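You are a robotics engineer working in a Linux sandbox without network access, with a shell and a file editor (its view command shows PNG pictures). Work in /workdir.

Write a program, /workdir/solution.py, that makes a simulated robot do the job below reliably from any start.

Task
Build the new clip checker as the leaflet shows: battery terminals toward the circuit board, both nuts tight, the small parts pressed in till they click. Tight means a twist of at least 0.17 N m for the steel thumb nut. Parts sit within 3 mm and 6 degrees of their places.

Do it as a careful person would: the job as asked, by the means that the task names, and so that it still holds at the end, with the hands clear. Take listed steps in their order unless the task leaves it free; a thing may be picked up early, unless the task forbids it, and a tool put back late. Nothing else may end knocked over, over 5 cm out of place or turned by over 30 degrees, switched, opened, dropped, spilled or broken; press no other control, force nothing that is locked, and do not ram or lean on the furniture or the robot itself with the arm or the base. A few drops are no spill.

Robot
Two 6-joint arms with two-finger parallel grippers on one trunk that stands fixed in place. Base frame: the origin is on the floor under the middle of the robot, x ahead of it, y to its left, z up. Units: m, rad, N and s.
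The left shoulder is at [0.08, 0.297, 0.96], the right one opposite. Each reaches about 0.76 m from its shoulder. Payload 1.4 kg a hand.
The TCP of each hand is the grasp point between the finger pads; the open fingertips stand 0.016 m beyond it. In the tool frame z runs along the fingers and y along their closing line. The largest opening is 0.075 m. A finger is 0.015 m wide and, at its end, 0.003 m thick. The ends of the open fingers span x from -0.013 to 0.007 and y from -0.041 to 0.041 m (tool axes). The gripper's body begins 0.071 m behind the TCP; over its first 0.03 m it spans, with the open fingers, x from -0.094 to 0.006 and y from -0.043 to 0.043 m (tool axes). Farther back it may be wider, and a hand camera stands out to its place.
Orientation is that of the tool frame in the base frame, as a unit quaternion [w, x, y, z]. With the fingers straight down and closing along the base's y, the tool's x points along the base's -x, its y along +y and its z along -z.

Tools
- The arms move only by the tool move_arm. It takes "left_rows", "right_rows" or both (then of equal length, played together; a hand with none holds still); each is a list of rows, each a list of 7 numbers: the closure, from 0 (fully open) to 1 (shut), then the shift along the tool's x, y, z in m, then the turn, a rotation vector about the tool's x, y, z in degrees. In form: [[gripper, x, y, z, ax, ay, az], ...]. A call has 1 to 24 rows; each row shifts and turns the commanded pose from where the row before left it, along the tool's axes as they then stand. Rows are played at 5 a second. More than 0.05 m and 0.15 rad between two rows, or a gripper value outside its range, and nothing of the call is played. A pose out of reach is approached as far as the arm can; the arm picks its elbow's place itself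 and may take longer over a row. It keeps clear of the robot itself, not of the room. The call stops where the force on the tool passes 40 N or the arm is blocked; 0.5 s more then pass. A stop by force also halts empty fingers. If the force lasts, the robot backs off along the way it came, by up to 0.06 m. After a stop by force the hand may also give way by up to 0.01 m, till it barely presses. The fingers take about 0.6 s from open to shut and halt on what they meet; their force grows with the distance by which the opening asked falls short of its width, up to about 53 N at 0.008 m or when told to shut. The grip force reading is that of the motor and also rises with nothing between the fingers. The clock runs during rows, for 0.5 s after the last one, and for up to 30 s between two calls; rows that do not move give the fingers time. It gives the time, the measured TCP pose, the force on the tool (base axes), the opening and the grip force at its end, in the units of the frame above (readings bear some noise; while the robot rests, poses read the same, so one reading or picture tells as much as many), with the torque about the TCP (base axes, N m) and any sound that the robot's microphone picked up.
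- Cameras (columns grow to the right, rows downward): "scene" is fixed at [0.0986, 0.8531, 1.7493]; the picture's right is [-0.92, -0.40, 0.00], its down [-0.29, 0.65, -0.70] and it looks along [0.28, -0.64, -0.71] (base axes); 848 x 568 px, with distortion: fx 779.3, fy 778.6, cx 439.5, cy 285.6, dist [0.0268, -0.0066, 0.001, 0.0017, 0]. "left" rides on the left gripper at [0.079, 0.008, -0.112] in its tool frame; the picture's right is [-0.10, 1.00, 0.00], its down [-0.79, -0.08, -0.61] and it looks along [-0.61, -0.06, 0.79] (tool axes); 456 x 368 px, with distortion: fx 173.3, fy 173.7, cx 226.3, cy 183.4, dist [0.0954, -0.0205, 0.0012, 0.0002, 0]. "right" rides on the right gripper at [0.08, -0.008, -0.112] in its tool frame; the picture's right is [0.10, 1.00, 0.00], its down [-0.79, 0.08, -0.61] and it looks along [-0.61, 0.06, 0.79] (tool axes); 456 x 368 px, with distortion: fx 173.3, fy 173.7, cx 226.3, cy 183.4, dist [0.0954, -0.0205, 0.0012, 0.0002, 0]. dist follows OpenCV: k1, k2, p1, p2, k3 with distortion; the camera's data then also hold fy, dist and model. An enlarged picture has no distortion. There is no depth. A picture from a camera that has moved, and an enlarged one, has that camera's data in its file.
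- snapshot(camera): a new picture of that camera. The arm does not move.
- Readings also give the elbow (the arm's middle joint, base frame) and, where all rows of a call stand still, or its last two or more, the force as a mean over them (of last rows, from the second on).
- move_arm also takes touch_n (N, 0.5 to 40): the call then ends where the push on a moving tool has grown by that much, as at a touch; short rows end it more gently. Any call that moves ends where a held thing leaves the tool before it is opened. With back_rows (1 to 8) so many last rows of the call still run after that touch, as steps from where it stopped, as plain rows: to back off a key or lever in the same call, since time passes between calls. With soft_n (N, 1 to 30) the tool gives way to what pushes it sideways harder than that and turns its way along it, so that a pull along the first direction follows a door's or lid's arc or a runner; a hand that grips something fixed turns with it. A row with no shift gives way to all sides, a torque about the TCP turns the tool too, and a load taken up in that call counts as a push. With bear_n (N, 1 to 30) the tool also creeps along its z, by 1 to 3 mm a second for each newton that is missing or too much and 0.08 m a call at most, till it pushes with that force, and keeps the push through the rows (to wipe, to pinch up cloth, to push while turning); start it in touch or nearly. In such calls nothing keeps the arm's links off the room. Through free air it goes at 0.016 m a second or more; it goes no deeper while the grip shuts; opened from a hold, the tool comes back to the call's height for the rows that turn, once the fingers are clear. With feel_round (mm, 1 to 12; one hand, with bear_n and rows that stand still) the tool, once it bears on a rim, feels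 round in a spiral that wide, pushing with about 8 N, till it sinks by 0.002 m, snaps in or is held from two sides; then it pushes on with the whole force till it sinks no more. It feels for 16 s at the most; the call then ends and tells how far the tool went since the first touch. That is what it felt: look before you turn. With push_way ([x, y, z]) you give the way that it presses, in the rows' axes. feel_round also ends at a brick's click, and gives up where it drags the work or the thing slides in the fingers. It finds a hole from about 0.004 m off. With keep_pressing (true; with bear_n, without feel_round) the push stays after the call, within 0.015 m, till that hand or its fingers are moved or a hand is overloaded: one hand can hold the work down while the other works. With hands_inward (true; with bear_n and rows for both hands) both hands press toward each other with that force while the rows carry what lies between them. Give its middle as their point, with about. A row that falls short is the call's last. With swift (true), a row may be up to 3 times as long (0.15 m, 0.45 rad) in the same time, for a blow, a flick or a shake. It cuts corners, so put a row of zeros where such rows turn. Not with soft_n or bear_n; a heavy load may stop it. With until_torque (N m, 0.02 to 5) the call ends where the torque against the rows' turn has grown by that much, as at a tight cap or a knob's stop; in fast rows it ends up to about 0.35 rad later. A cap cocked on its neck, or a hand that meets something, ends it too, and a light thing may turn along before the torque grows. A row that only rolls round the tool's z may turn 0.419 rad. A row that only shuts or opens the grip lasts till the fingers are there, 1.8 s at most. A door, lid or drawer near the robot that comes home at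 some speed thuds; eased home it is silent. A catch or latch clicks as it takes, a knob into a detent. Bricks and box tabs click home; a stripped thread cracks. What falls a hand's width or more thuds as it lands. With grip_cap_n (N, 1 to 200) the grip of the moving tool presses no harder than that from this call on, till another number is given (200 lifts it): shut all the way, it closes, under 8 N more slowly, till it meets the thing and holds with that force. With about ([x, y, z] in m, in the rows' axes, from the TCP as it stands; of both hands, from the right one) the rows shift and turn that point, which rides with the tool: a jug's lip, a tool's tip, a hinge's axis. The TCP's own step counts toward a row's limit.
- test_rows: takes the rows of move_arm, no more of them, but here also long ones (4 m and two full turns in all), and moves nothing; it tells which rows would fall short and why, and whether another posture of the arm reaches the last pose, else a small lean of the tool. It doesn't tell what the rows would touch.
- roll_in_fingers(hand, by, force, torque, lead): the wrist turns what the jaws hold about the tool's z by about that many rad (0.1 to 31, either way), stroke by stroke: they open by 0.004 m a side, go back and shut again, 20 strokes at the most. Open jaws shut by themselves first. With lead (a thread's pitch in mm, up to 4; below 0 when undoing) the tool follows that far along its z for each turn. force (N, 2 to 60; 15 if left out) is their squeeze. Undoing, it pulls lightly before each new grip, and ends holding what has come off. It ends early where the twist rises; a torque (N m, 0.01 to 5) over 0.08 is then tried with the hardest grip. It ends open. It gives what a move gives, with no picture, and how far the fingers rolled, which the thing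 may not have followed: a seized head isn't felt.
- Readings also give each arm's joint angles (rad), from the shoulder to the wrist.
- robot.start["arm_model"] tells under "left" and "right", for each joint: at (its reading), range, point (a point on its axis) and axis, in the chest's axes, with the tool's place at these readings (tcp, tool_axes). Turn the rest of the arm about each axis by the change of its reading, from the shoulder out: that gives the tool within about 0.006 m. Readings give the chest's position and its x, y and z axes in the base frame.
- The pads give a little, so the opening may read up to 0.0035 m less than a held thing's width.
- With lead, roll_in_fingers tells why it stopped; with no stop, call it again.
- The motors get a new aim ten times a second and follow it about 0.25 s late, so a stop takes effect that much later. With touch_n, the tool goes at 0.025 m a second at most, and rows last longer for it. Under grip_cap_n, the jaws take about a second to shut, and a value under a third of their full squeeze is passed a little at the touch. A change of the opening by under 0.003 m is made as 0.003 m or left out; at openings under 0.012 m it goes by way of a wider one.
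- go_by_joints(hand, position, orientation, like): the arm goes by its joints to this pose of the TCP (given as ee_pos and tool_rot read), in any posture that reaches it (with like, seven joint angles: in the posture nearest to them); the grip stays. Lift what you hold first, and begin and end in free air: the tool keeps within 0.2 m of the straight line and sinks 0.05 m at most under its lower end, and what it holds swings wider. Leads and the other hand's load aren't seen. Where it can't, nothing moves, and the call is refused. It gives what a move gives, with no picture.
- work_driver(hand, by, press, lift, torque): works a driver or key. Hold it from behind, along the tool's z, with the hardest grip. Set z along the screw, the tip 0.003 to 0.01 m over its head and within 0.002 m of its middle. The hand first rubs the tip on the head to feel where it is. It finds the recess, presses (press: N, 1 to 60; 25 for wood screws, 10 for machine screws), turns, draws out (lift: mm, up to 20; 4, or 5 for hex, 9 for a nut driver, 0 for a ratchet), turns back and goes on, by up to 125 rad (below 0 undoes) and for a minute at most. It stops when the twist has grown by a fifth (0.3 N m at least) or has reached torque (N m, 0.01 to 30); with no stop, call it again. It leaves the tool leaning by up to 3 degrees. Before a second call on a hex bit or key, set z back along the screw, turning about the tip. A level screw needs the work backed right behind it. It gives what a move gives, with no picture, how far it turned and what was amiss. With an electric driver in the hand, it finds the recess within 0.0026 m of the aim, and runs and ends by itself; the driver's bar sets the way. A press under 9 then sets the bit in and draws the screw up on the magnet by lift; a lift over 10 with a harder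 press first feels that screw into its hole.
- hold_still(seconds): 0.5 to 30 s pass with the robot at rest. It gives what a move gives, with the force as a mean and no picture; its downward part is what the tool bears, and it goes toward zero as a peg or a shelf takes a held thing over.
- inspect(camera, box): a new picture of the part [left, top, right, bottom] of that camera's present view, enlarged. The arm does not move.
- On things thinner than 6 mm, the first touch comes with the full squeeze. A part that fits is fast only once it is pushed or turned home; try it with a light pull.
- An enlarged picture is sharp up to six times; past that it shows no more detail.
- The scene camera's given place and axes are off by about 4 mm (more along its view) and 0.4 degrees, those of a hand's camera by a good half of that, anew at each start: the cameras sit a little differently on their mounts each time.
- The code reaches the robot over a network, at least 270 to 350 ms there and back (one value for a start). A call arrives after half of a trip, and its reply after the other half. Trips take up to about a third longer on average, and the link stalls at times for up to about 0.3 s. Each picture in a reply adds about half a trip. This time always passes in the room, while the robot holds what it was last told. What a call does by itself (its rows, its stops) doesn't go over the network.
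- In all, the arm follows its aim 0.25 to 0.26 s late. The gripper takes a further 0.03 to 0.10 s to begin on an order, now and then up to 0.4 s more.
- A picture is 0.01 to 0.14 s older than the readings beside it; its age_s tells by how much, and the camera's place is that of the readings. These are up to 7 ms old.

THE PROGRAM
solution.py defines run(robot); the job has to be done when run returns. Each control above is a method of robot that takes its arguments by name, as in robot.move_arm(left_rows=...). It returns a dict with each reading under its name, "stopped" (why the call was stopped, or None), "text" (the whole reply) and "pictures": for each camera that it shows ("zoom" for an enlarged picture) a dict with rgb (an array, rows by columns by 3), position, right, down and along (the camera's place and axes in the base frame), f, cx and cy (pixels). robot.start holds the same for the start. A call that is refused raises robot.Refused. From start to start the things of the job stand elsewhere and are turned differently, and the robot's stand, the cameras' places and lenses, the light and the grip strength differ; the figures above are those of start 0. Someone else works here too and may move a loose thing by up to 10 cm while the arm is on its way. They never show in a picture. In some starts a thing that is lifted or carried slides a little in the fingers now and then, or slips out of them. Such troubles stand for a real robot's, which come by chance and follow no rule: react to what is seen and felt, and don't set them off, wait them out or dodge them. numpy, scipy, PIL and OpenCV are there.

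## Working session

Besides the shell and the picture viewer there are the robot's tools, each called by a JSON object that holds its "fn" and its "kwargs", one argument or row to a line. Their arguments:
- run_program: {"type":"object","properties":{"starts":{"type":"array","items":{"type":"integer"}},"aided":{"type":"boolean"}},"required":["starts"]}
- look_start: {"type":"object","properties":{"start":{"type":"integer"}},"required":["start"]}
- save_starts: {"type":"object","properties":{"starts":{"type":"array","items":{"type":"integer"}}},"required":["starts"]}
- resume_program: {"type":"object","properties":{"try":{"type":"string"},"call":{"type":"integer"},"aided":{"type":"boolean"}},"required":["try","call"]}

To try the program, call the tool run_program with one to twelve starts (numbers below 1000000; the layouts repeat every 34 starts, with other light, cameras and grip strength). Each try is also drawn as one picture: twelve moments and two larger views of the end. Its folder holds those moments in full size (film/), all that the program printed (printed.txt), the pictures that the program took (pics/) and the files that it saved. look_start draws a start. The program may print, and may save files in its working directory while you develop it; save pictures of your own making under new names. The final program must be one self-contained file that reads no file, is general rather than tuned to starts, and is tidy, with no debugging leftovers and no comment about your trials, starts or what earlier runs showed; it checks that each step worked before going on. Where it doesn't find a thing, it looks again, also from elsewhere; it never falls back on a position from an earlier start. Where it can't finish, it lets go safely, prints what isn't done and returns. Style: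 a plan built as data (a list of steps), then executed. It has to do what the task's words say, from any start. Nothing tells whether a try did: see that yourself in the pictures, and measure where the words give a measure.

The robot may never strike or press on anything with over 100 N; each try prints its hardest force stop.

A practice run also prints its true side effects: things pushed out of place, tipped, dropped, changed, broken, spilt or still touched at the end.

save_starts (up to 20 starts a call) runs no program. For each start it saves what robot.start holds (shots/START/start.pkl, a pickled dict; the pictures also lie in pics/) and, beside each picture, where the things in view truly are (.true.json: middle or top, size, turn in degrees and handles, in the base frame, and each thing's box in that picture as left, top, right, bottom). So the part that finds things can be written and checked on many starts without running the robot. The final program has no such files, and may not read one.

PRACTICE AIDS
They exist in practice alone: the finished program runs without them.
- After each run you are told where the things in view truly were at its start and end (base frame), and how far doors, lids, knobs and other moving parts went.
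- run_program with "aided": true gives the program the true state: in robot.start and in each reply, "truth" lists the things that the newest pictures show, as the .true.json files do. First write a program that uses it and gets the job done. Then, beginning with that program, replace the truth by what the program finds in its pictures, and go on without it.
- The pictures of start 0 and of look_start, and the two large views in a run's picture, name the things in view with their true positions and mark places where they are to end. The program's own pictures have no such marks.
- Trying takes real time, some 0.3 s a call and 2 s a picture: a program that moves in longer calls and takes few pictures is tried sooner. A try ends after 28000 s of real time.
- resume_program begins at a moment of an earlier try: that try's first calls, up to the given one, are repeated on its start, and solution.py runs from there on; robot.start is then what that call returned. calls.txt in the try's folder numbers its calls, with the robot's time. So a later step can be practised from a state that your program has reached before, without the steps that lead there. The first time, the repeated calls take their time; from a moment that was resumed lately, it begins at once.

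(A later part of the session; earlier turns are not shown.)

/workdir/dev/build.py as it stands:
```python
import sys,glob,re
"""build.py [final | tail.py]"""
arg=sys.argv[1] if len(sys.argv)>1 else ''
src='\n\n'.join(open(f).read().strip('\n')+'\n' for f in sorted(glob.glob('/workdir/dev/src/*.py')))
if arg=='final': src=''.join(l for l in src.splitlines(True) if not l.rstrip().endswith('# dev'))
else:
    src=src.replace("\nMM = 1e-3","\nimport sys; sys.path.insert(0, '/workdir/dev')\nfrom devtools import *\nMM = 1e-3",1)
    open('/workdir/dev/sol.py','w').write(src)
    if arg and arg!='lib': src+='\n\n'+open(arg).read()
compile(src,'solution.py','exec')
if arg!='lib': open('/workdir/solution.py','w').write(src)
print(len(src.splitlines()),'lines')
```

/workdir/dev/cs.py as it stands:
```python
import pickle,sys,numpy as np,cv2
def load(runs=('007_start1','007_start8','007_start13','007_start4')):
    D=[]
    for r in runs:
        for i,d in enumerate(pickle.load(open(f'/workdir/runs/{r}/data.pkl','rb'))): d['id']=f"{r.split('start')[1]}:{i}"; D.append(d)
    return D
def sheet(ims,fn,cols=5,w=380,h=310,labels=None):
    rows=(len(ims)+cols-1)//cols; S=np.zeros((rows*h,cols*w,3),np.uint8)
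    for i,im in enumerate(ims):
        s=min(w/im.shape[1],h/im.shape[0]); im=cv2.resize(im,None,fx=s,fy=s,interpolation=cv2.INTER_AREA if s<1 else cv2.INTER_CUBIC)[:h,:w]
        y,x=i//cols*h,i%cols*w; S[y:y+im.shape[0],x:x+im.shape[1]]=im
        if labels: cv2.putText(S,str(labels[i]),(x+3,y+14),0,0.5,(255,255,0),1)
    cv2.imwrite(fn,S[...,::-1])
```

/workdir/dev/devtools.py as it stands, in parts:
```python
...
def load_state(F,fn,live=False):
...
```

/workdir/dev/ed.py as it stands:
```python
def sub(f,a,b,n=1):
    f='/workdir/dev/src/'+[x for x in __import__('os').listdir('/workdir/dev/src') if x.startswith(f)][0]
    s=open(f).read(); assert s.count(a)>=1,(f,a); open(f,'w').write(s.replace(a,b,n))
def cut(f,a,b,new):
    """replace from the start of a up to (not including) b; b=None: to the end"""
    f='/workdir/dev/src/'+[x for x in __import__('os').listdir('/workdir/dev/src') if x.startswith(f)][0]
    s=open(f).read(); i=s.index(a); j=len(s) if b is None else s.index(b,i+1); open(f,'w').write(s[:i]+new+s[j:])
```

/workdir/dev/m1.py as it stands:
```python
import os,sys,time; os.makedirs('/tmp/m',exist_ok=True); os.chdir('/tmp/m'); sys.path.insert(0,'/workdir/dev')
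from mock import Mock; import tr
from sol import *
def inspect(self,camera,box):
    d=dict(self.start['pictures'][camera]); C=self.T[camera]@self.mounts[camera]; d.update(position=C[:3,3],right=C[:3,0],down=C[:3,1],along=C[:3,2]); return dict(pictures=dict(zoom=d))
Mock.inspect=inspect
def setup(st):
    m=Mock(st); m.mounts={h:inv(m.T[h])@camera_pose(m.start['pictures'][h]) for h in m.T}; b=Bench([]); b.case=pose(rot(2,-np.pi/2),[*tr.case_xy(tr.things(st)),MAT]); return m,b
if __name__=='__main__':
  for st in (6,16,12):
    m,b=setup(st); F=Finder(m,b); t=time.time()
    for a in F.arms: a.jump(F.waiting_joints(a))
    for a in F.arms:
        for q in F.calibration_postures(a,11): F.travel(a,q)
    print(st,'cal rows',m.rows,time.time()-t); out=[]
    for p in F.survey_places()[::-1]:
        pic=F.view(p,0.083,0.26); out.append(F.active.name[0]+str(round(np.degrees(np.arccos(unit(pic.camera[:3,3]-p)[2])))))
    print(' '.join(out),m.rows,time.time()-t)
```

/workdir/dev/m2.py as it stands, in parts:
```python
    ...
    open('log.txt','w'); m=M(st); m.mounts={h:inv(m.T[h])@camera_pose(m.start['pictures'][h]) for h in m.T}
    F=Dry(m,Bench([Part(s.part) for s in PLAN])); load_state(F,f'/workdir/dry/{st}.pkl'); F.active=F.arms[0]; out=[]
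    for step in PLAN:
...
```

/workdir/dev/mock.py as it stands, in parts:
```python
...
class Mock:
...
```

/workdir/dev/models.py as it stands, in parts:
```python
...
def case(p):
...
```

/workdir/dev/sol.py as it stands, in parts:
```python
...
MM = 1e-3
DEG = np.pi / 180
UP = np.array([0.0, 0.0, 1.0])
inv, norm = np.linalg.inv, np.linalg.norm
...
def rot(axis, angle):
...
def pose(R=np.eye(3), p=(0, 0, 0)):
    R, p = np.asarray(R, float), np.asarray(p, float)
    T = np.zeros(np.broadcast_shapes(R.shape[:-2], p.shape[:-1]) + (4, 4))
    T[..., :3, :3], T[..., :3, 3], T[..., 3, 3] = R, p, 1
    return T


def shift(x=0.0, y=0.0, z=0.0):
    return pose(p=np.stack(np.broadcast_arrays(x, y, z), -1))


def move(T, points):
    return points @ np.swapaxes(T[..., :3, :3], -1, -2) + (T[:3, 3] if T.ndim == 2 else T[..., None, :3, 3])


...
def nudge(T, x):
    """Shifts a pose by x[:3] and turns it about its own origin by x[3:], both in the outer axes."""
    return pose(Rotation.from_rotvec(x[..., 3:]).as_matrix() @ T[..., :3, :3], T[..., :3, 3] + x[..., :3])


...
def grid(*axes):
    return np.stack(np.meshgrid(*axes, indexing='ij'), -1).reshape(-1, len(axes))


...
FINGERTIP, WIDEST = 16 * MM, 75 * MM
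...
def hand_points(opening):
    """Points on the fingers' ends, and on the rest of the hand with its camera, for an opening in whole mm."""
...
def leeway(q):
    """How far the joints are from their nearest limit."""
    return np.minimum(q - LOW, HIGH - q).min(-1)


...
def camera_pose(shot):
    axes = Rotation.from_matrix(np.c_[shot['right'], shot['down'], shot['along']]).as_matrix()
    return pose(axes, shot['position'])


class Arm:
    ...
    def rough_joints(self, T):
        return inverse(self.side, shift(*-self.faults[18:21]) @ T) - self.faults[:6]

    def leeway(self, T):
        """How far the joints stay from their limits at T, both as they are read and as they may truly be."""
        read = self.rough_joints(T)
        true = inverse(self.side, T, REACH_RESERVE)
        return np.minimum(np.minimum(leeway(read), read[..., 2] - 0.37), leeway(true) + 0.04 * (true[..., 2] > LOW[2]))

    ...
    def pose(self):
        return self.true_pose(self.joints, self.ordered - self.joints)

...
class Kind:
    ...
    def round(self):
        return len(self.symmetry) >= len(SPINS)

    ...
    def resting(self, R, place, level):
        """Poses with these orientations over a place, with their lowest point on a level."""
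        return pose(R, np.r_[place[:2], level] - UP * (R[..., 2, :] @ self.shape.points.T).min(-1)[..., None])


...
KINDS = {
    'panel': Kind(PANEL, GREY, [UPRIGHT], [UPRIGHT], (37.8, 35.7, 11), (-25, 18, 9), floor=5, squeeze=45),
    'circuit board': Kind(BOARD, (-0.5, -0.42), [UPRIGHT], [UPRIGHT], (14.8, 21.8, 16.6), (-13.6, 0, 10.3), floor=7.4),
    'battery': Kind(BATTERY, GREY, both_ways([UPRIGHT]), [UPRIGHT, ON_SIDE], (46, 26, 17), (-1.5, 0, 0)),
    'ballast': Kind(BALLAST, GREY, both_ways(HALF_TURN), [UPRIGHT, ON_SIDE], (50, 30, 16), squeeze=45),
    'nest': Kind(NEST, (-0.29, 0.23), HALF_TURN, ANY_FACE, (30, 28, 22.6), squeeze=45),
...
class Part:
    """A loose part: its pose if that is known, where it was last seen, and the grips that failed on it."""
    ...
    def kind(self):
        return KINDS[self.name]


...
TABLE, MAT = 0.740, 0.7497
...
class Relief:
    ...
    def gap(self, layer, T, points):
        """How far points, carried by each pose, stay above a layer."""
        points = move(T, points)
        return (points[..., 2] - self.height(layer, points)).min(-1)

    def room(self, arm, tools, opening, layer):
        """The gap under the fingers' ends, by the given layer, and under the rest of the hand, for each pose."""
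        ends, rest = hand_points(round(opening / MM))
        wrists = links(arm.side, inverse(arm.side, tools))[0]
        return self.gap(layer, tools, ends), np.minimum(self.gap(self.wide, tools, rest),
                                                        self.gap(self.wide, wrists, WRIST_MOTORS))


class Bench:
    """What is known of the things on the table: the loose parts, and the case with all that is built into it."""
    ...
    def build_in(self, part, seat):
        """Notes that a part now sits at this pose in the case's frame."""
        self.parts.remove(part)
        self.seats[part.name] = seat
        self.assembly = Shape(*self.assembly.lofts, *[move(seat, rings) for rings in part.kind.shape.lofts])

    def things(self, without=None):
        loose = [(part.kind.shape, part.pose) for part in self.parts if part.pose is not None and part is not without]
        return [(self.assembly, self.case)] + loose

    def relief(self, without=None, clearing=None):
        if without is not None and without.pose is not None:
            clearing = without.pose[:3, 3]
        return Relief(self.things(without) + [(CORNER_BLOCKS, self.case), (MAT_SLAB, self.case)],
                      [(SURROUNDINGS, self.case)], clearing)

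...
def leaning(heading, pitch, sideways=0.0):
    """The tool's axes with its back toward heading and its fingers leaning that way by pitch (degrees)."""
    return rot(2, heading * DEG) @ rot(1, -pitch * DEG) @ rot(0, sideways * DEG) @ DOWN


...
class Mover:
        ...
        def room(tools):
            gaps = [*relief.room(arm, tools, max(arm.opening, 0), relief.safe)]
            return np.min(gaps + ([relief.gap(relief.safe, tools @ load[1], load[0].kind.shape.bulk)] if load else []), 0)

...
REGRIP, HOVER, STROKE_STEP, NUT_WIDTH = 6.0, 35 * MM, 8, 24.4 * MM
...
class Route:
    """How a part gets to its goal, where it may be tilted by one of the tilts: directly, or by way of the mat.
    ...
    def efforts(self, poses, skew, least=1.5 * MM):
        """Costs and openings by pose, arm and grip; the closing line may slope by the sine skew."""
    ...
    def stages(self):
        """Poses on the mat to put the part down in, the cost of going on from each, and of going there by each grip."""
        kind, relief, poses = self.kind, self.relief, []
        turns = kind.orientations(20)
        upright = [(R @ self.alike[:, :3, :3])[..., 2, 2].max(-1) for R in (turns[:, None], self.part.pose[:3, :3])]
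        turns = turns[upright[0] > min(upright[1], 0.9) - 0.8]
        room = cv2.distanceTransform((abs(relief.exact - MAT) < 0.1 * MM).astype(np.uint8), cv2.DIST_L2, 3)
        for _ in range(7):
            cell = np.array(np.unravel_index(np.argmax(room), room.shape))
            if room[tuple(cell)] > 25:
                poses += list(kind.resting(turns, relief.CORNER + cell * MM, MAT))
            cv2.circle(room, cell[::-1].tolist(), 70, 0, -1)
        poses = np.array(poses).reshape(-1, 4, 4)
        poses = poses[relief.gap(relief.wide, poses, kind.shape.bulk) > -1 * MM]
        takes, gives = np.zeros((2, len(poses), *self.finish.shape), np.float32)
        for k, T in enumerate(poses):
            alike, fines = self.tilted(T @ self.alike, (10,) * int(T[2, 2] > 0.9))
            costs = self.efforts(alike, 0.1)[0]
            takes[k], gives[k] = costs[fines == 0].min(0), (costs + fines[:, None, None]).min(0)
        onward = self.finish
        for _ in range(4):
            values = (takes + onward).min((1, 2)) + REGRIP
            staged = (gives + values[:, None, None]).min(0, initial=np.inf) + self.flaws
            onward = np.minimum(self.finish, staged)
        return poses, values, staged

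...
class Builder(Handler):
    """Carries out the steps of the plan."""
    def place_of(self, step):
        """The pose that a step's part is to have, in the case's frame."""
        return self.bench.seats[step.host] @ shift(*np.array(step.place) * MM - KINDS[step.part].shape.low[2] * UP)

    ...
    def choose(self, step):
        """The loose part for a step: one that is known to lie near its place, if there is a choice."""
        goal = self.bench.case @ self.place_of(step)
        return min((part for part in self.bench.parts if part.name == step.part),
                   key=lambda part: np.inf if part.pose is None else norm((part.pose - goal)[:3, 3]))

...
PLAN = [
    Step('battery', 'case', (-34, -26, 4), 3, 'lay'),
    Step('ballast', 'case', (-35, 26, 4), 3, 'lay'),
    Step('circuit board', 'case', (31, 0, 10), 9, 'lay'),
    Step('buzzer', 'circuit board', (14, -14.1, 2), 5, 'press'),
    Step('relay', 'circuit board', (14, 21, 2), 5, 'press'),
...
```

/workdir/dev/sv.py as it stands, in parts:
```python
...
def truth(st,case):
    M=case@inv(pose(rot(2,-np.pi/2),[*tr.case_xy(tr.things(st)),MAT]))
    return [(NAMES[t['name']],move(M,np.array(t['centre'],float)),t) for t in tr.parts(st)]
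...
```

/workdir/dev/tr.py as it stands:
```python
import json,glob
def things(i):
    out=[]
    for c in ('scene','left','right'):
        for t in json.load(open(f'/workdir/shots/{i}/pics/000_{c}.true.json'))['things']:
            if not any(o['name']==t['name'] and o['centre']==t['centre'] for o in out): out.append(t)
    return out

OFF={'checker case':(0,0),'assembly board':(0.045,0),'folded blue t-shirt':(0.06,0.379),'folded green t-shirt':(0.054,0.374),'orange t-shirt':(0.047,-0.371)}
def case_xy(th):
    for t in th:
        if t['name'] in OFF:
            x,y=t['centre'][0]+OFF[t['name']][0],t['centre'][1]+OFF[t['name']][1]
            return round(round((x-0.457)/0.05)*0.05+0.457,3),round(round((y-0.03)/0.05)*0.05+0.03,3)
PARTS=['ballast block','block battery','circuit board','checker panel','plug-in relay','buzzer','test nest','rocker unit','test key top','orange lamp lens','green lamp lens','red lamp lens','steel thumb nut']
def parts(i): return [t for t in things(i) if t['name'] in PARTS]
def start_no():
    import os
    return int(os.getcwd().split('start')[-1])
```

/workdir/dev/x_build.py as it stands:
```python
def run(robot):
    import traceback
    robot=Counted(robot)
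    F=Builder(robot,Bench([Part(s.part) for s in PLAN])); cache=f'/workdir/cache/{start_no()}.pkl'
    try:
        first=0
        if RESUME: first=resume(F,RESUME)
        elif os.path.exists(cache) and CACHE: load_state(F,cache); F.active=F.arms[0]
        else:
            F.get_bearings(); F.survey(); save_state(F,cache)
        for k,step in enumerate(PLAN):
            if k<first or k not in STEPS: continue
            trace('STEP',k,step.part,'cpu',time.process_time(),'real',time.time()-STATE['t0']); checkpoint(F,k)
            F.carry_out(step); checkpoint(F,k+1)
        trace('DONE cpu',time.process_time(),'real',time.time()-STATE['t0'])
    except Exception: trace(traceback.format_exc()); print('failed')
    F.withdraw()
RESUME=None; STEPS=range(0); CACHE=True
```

```bash
cd /workdir/dev; cat > chk.py <<'E'
"""chk.py START.. : cached survey against the start's truth"""
from sv import *
for st in map(int,sys.argv[1:]):
    S=pickle.load(open(f'/workdir/cache/{st}.pkl','rb')); tr_=truth(st,S['case']); out=[]
    for n,T in S['parts']:
        if T is None: out.append(f'{n} MISSING'); continue
        k=KINDS[n]; c=move(T,(k.shape.low+k.shape.high)/2); d,t=min(((c-p,t) for m,p,t in tr_ if m==n),key=lambda x:norm(x[0]))
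        tilt=np.degrees(np.arccos(np.clip(T[2,2],-1,1))); tt=t.get('tilt',0)
        if k.symmetry[-1][2,2]<0: tilt=min(tilt,180-tilt); tt=min(tt,180-tt)
        if norm(d)>0.003 or abs(tilt-tt)>6: out.append(f"{n} d{(d*1e3).round(0)} at{c[:2].round(3)} tilt {tilt:.0f}/{t.get('tilt',0)}")
    print(st,'case err',((S['case'][:2,3]-tr.case_xy(tr.things(st)))*1e3).round(1),'shifts',[(a[0][18:20]*1e3).round(0).tolist() for a in S['arms'].values()],' | '.join(out))
E
python3 chk.py 2 3 5 7 9 12; grep -h -E 'shared|missing|TROUBLE|Error' ../runs/031_*/log.txt | cut -c1-120
```

```text
2 case err [ 1.2 -2.2] shifts [[4.0, 0.0], [-4.0, -0.0]] battery d[-1. -3.  1.] at[ 0.57 -0.17] tilt 21/21 | ballast d[-2. -3. -0.] at[0.33 0.03] tilt 0/0 | key top d[-13. -74.   0.] at[0.36 0.07] tilt 0/0 | nest d[-2.  3. -1.] at[0.3  0.34] tilt 22/23 | red lens d[-2. -2. -0.] at[ 0.28 -0.13] tilt 90/90 | green lens d[-3. -2. -0.] at[0.23 0.18] tilt 90/92
3 case err [-0.9 -3.9] shifts [[-17.0, -7.0], [5.0, -5.0]] ballast d[-3. -4.  0.] at[ 0.58 -0.2 ] tilt 0/0 | relay d[-6.  2.  0.] at[ 0.24 -0.16] tilt 0/0 | green lens d[-0. -3. -0.] at[ 0.58 -0.08] tilt 90/90 | orange lens d[65.  6. -0.] at[ 0.36 -0.16] tilt 90/90
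5 case err [-1.7 -1. ] shifts [[1.0, 0.0], [3.0, 5.0]] relay d[-4. -1.  0.] at[ 0.33 -0.24] tilt 0/0 | key top d[-36.  66.   0.] at[0.39 0.24] tilt 0/0 | nest d[-4. -0.  0.] at[ 0.41 -0.05] tilt 0/0
7 case err [2.3 3.1] shifts [[-2.0, 5.0], [-2.0, 6.0]] battery d[-3. -4.  0.] at[ 0.53 -0.18] tilt 14/13 | ballast d[ 2.  2. -0.] at[0.53 0.06] tilt 20/20 | circuit board d[-1. -3.  0.] at[ 0.43 -0.14] tilt 0/0 | green lens d[-4. -1. -0.] at[ 0.3  -0.08] tilt 90/90 | orange lens d[-4.  1. -0.] at[ 0.19 -0.2 ] tilt 90/90
9 case err [-7.1 13. ] shifts [[-13.0, 6.0], [10.0, 9.0]] ballast d[-4. -0. -0.] at[ 0.4  -0.08] tilt 0/0
12 case err [4.7 1.3] shifts [[-6.0, 1.0], [5.0, 7.0]] battery d[-1. -5.  0.] at[ 0.6  -0.28] tilt 0/0 | buzzer d[-5.  1. -0.] at[ 0.32 -0.21] tilt 0/0 | relay d[-4.  0. -0.] at[0.37 0.01] tilt 0/0 | nut d[-3.  1.  0.] at[0.4 0.2] tilt 0/0 | rocker d[-2. -3. -0.] at[ 0.48 -0.22] tilt 0/0 | nest d[59. 37.  0.] at[0.43 0.09] tilt 0/0 | orange lens d[-3. -2. -0.] at[ 0.47 -0.3 ] tilt 90/90
[151s c55] shared out 0.4247 [-6.22  1.01] case [511.75 -68.75 749.7 ]
[505s c177] missing ['nest']
[529s c185] missing []
[153s c55] shared out 0.233 [3.67 0.11] case [458.2   77.83 749.7 ]
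[493s c169] missing []
[493s c169] missing []
[160s c58] shared out 0.4801 [-17.08  -7.43] case [456.11  76.09 749.7 ]
[485s c175] missing ['orange lens']
[511s c184] missing []
[144s c53] shared out 0.4948 [0.71 0.36] case [555.3   28.98 749.7 ]
[477s c171] missing ['key top']
[498s c178] missing []
[146s c54] shared out 0.4992 [-2.01  5.03] case [409.35  33.1  749.7 ]
[467s c171] missing []
[467s c171] missing []
[147s c56] shared out 0.3914 [-12.67   6.28] case [499.94 142.98 749.7 ]
[473s c172] missing []
[473s c172] missing []
```

```bash
cd /workdir/dev; cp ../cache/{2,3,5,7,9,12}.pkl ../dry/; sed -i 's/^RESUME=.*/RESUME=None; STEPS=range(14); CACHE=False/' x_build.py; python3 build.py x_build.py; (nice python3 m2.py 2 3 5 > /tmp/o1.txt 2>&1 &  nice python3 m2.py 7 9 12 > /tmp/o2.txt 2>&1; wait); cat /tmp/o1.txt /tmp/o2.txt | uniq; for s in 2 3 5 7 9 12; do grep -h ROUTE /tmp/m/log$s.txt | awk -v s=$s '{for(i=1;i<=NF;i++) if($i=="cost" && $(i+1)>18) {print s,$0}}' | cut -d' ' -f1,5- | tr -s ' ' | sed 's/opening.*//' ; done
```

```text
2055 lines
2 batter 315r 21s | ballas 150r 1s | circui 142r 0s | buzzer 152r 2s | relay 135r 1s | panel 138r 1s | nut 354r 2s | nut 374r 2s | key to 131r 1s | rocker 116r 1s | nest 141r 1s | red le 306r 7s | green  333r 6s | orange 319r 6s
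3 batter 149r 1s | ballas 153r 1s | circui 171r 0s | buzzer 136r 1s | relay 148r 0s | panel 143r 0s | nut 344r 2s | nut 370r 2s | key to 176r 1s | rocker 165r 0s | nest 134r 0s | red le 357r 6s | green  470r 10s | orange 306r 6s
orange lens: there is no way to bring the orange lens to its place
5 batter 139r 0s | ballas 164r 7s | circui 141r 3s | buzzer 143r 1s | relay 183r 0s | panel 174r 0s | nut 486r 1s | nut 539r 1s | key to 187r 1s | rocker 129r 0s | nest 134r 0s | red le 286r 4s | green  270r 5s | orange lens FAIL the orange lens does not get fixed in its place
7 batter 143r 1s | ballas 296r 12s | circui 164r 0s | buzzer 147r 2s | relay 132r 1s | panel 173r 1s | nut 335r 2s | nut 401r 2s | key to 179r 1s | rocker 124r 0s | nest 129r 1s | red le 434r 12s | green  274r 7s | orange 491r 12s
9 batter 139r 1s | ballas 121r 1s | circui 352r 4s | buzzer 117r 1s | relay 132r 0s | panel 122r 0s | nut 383r 2s | nut 356r 1s | key to 157r 1s | rocker 136r 0s | nest 130r 0s | red le 296r 6s | green  345r 5s | orange 447r 10s
panel: there is no way to bring the panel to its place
12 batter 117r 0s | ballas 133r 8s | circui 160r 0s | buzzer 144r 1s | relay 132r 0s | panel FAIL the panel does not get fixed in its place | nut 586r 2s | nut 383r 1s | key to 132r 1s | rocker 114r 0s | nest 110r 0s | red le 423r 10s | green  279r 5s | orange 306r 5s
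2 green lens right cost 19.5594 [4.24 2.33 inf 0. ] direct False lean 40.0012 
3 green lens right cost 27.872 [ 5.16 2.5 inf 15. ] direct False lean 30.0 
3 orange lens right cost 20.9889 [ 4.34 3.11 inf 15. ] direct False lean 27.9998 
7 red lens left cost 22.0965 [0.08 0.92 inf 0. ] direct False lean 10.0004 
7 orange lens right cost 24.8304 [2.57 1.16 inf 0. ] direct False lean 10.0009 
9 orange lens left cost 23.7137 [1.34 2.5 inf 0. ] direct False lean 30.0 
12 red lens right cost 33.4029 [ 10.41 2.31 inf -15. ] direct False lean 46.9202 
12 orange lens right cost 18.3076 [0.93 2.33 inf 0. ] direct False lean 34.9995 
```

```bash
cd /workdir/dev; cat > t41.py <<'E'
from m1 import *
import pickle
def make(st,built):
    m=Mock(st); m.mounts={h:inv(m.T[h])@camera_pose(m.start['pictures'][h]) for h in m.T}
    F=Builder(m,Bench([Part(s.part) for s in PLAN])); load_state(F,f'/workdir/dry/{st}.pkl')
    for step in PLAN[:built]: F.bench.build_in(F.choose(step),F.place_of(step))
    return F
def report(st,k,built):
    F=make(st,built); step=PLAN[k]; part=F.choose(step); print('==',st,part.name,'built',built,'z axis',part.pose[:3,2].round(2),'x axis',part.pose[:3,0].round(2), move(inv(F.bench.case),part.pose[:3,3])*1e3)
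    goal=F.bench.case@shift(*step.place)@shift(z=0) if 0 else None
    G=make(st,k); r=Route(F.arms,G.bench,G.choose(step),G.bench.case@G.place_of(step),(3,),0); print('finish',r.finish.min(1)); r.relief=F.bench.relief(part)
    T=part.pose
    if part.kind.round: T = T @ pose(rot(2, np.arctan2(T[2, 1], T[2, 0])))
    for sw in (0,-15,15,-30,30):
        poses=nudge(T,np.r_[0,0,0,0,0,sw*DEG])@r.alike
        tools=(poses[:,None]@r.seats).reshape(-1,4,4); w=np.tile(r.widths,len(poses)); ok=(tools[:,2,2]<-0.4)&(abs(tools[:,2,1])<0.75)
        print(' swivel',sw,'cost',r.efforts(poses,0.55)[0].min((0,2)),r.efforts(poses,0.55,-4.5e-3)[0].min((0,2)))
        for a in F.arms:
          for W in np.unique(r.widths):
            t=tools[ok&(w==W)&(a.leeway(tools)>0.02)]
            if not len(t): continue
            ends,rest=r.relief.room(a,t,W+0.006,r.relief.exact); j=np.argmax(np.minimum(ends,rest))
            if min(ends[j],rest[j])>-0.006: print('   ',a.name,round(W*1e3),'lean',np.degrees(np.arccos(-t[j,2,2])).round(),'slope',t[j,2,1].round(2),'ends',(ends[j]*1e3).round(1),'rest',(rest[j]*1e3).round(1),'leeway',a.leeway(t[j]).round(2),a.leeway(shift(z=HOVER)@t[j]).round(2),a.rough_joints(t[j]))
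if __name__=='__main__':
    report(5,13,0); report(5,13,13); report(12,5,5)
E
python3 t41.py
```

```text
Traceback (most recent call last):
  File "/workdir/dev/t41.py", line 25, in <module>
    report(5,13,0); report(5,13,13); report(12,5,5)
    ~~~~~~^^^^^^^^
  File "/workdir/dev/t41.py", line 9, in report
    F=make(st,built); step=PLAN[k]; part=F.choose(step); print('==',st,part.name,'built',built,'z axis',part.pose[:3,2].round(2),'x axis',part.pose[:3,0].round(2), move(inv(F.bench.case),part.pose[:3,3])*1e3)
                                         ~~~~~~~~^^^^^^
  File "/workdir/dev/sol.py", line 1954, in choose
    goal = self.bench.case @ self.place_of(step)
                             ~~~~~~~~~~~~~^^^^^^
  File "/workdir/dev/sol.py", line 1815, in place_of
    return self.bench.seats[step.host] @ shift(*np.array(step.place) * MM - KINDS[step.part].shape.low[2] * UP)
           ~~~~~~~~~~~~~~~~^^^^^^^^^^^
KeyError: 'panel'
```

```bash
cd /workdir/dev; sed -i 's/step=PLAN\[k\]; part=F.choose(step);/step=PLAN[k]; part=[p for p in F.bench.parts if p.name==step.part][0];/' t41.py; python3 t41.py
```

```text
== 5 orange lens built 0 z axis [-0.99  0.15  0.  ] x axis [ 0.01  0.04 -1.  ] [ 9.85 86.79  6.99]
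finish [7.11 7.56]
 swivel 0 cost [inf inf] [inf inf]
 swivel -15 cost [inf inf] [inf inf]
    left 14 lean 42.0 slope -0.26 ends -1.6 rest -5.6 leeway 0.33 0.28 [0.38 1.32 0.7  0.41 1.36 0.19]
 swivel 15 cost [inf inf] [inf inf]
 swivel -30 cost [inf inf] [inf inf]
 swivel 30 cost [inf inf] [inf inf]
== 5 orange lens built 13 z axis [-0.99  0.15  0.  ] x axis [ 0.01  0.04 -1.  ] [ 9.85 86.79  6.99]
finish [7.11 7.56]
 swivel 0 cost [inf inf] [inf inf]
 swivel -15 cost [inf inf] [inf inf]
 swivel 15 cost [inf inf] [inf inf]
 swivel -30 cost [inf inf] [inf inf]
 swivel 30 cost [inf inf] [inf inf]
== 12 panel built 5 z axis [ 0. -0.  1.] x axis [-0.96 -0.28  0.  ] [-207.56   66.69    0.  ]
finish [4.54 1.67]
 swivel 0 cost [0.7 inf] [0.7 inf]
    left 36 lean 28.0 slope 0.0 ends 10.4 rest 43.6 leeway 0.46 0.39 [0.35 1.19 0.83 0.77 1.83 0.59]
 swivel -15 cost [0.59  inf] [0.59  inf]
    left 36 lean 28.0 slope 0.0 ends 10.4 rest 43.6 leeway 0.59 0.54 [0.34 1.12 0.96 0.64 1.72 0.34]
 swivel 15 cost [0.93  inf] [0.93  inf]
    left 36 lean 28.0 slope 0.0 ends 10.4 rest 43.6 leeway 0.23 0.11 [0.35 1.3  0.6  0.97 1.92 0.85]
    right 36 lean 55.0 slope 0.0 ends 9.0 rest -2.2 leeway 0.47 0.46 [0.72 1.27 0.9  0.   1.71 0.17]
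 swivel -30 cost [0.59  inf] [0.59  inf]
    left 36 lean 28.0 slope 0.0 ends 10.4 rest 43.6 leeway 0.67 0.62 [0.33 1.09 1.04 0.57 1.59 0.09]
 swivel 30 cost [0.99  inf] [0.99  inf]
    left 36 lean 20.0 slope -0.0 ends 11.0 rest 35.8 leeway 0.16 0.1 [ 0.44  1.36  0.56  1.15  1.88 -1.9 ]
    left 38 lean 20.0 slope -0.0 ends 9.4 rest -5.4 leeway 0.08 -0.14 [ 0.25  1.36  0.45  1.06  1.38 -0.48]
```

```bash
cd /workdir/dev; cat > t42.py <<'E'
from t41 import *
for built in (0,13):
    F=make(5,built); part=[p for p in F.bench.parts if p.name=='orange lens'][0]; rel=F.bench.relief(part); T=part.pose; ax=T[:3,2]
    layers={r:cv2.dilate(rel.exact,cv2.getStructuringElement(cv2.MORPH_ELLIPSE,(2*r+1,)*2)) for r in (0,1,2,3,4,6)}
    rng=np.random.default_rng(0); N=400000
    R=leaning(rng.uniform(-90,90,N),rng.uniform(15,55,N),rng.uniform(-35,35,N))
    off=np.degrees(np.arcsin(abs(R[:,:,1]@ax))); R=R[off<32]; off=off[off<32]; n=len(R)
    loc=np.c_[rng.uniform(-4,5,n),np.zeros(n),16-rng.uniform(2,6,n)]*MM
    p=T[:3,3]+ax*(rng.uniform(-7,3,n)*MM)[:,None]-(R@loc[...,None])[...,0]; tools=pose(R,p)
    for a in F.arms:
        ok=np.nonzero(a.leeway(tools)>0.03)[0][:30000]; ends,rest=hand_points(22); t=tools[ok]
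        for r,L in layers.items():
            e=np.concatenate([rel.gap(L,c,ends) for c in np.array_split(t,20)]); s=np.concatenate([rel.gap(L,c,rest) for c in np.array_split(t,20)]); good=(e>0.5e-3)&(s>r*MM)
            if good.any():
                j=np.argmin(np.where(good,off[ok],99)); print(built,a.name,'grown',r,good.sum(),'least swivel',off[ok][j].round(),'lean',np.degrees(np.arccos(-t[j,2,2])).round(),'slope',t[j,2,1].round(2),a.rough_joints(t[j]),'tip',(move(t[j],FINGERTIP*UP)-T[:3,3])*1e3)
E
python3 t42.py; cat > t43.py <<'E'
from t41 import *
F=make(12,5); step=PLAN[5]; part=F.choose(step); r=Route(F.arms,F.bench,part,F.bench.case@F.place_of(step),(3,),0)
poses,values,staged=r.stages
for T,v in zip(poses,values): print((move(inv(F.bench.case),T[:3,3])[:2]*1e3).round(),np.degrees(np.arctan2(T[1,0],T[0,0])).round(),round(float(v),1),end=' | ')
im=np.clip((r.relief.exact-0.735)*5000,0,255).astype(np.uint8)[350:950,350:1250][::-1,::-1]; cv2.imwrite('/workdir/dev/v.png',im)
E
python3 t43.py
```

```text
0 left grown 0 36 least swivel 0.0 lean 39.0 slope -0.14 [0.45 1.36 0.58 0.52 1.65 0.37] tip [10.9  -1.48  0.95]
0 left grown 1 7 least swivel 0.0 lean 39.0 slope -0.14 [0.45 1.36 0.58 0.52 1.65 0.37] tip [10.9  -1.48  0.95]
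0 left grown 2 1 least swivel 0.0 lean 39.0 slope -0.14 [0.45 1.36 0.58 0.52 1.65 0.37] tip [10.9  -1.48  0.95]
0 right grown 0 5 least swivel 5.0 lean 43.0 slope 0.23 [0.53 1.31 0.7  0.34 1.78 0.56] tip [11.35 -1.66  1.71]
```

View /workdir/dev/v.png

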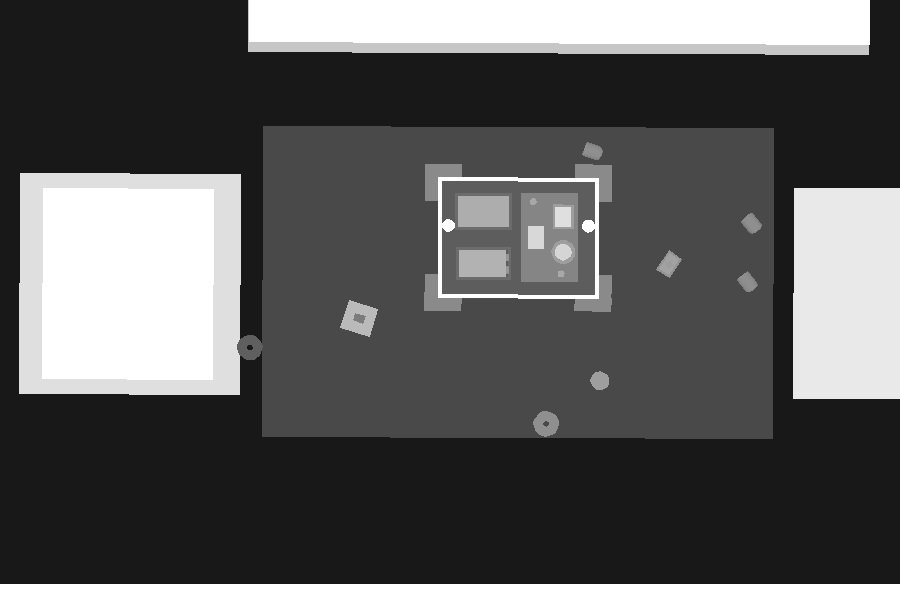

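```bash
cd /workdir/dev; python3 - <<'E'
from ed import *
cut('h_',"        for _ in range(7):\n            cell =","        takes, gives =",'''        cells = grid(*[np.arange(0, count, 8) for count in relief.CELLS])
        cells = cells[np.argsort(-room[tuple(cells.T)])[:np.sum(room[tuple(cells.T)] > 22)]]
        for R in turns:
            free = shift(*(relief.CORNER + cells * MM).T) @ kind.resting(R, (0, 0), MAT)
            free = free[relief.gap(relief.wide, free, kind.shape.bulk) > -1 * MM]
            for _ in range(7):
                poses += list(free[:1])
                free = free[norm((free - free[:1])[:, :2, 3], axis=1) > 0.07]
        poses = np.array(poses).reshape(-1, 4, 4)
''')
E
python3 build.py lib; (python3 m2.py 12 > /tmp/o1.txt 2>&1 &  python3 m2.py 6 > /tmp/o2.txt 2>&1; wait); cat /tmp/o1.txt /tmp/o2.txt | uniq; grep -h -E 'ROUTE panel|give' /tmp/m/log12.txt | grep -A1 panel | cut -c1-150;  python3 build.py x_build.py
```

```text
2037 lines
12 batter 117r 1s | ballas 133r 10s | circui 160r 0s | buzzer 144r 1s | relay 132r 0s | panel 349r 5s | nut 590r 2s | nut 383r 1s | key to 132r 1s | rocker 114r 0s | nest 110r 1s | red le 425r 11s | green  291r 5s | orange 297r 5s
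6 batter 133r 1s | ballas 303r 10s | circui 370r 6s | buzzer 202r 1s | relay 303r 6s | panel 282r 4s | nut 488r 2s | nut 548r 1s | key to 155r 1s | rocker 157r 0s | nest 219r 1s | red le 338r 4s | green  277r 4s | orange 292r 4s
[0s c0] ROUTE panel left cost 10.0767 [0.93 0.59  inf 0.  ] direct False lean 27.9988 opening 0.0517 tip [-25.47  18.     8.12]
[0s c0]   give False [352.    0.  749.7] tilt 0.0 lean 28.0 opening 0.0517 q [ 0.77  0.65  1.85  0.38  1.14 -0.91]
[0s c0] ROUTE panel right cost 1.9716 [0.3  0.48 1.19 0.  ] direct True lean 20.0 opening 0.0517 tip [-31.66  18.     8.23]
[0s c0]   give True [511.75 -68.75 787.7 ] tilt 0.0 lean 20.0 opening 0.0517 q [0.34 0.98 1.14 0.88 1.26 2.  ]
2057 lines
```

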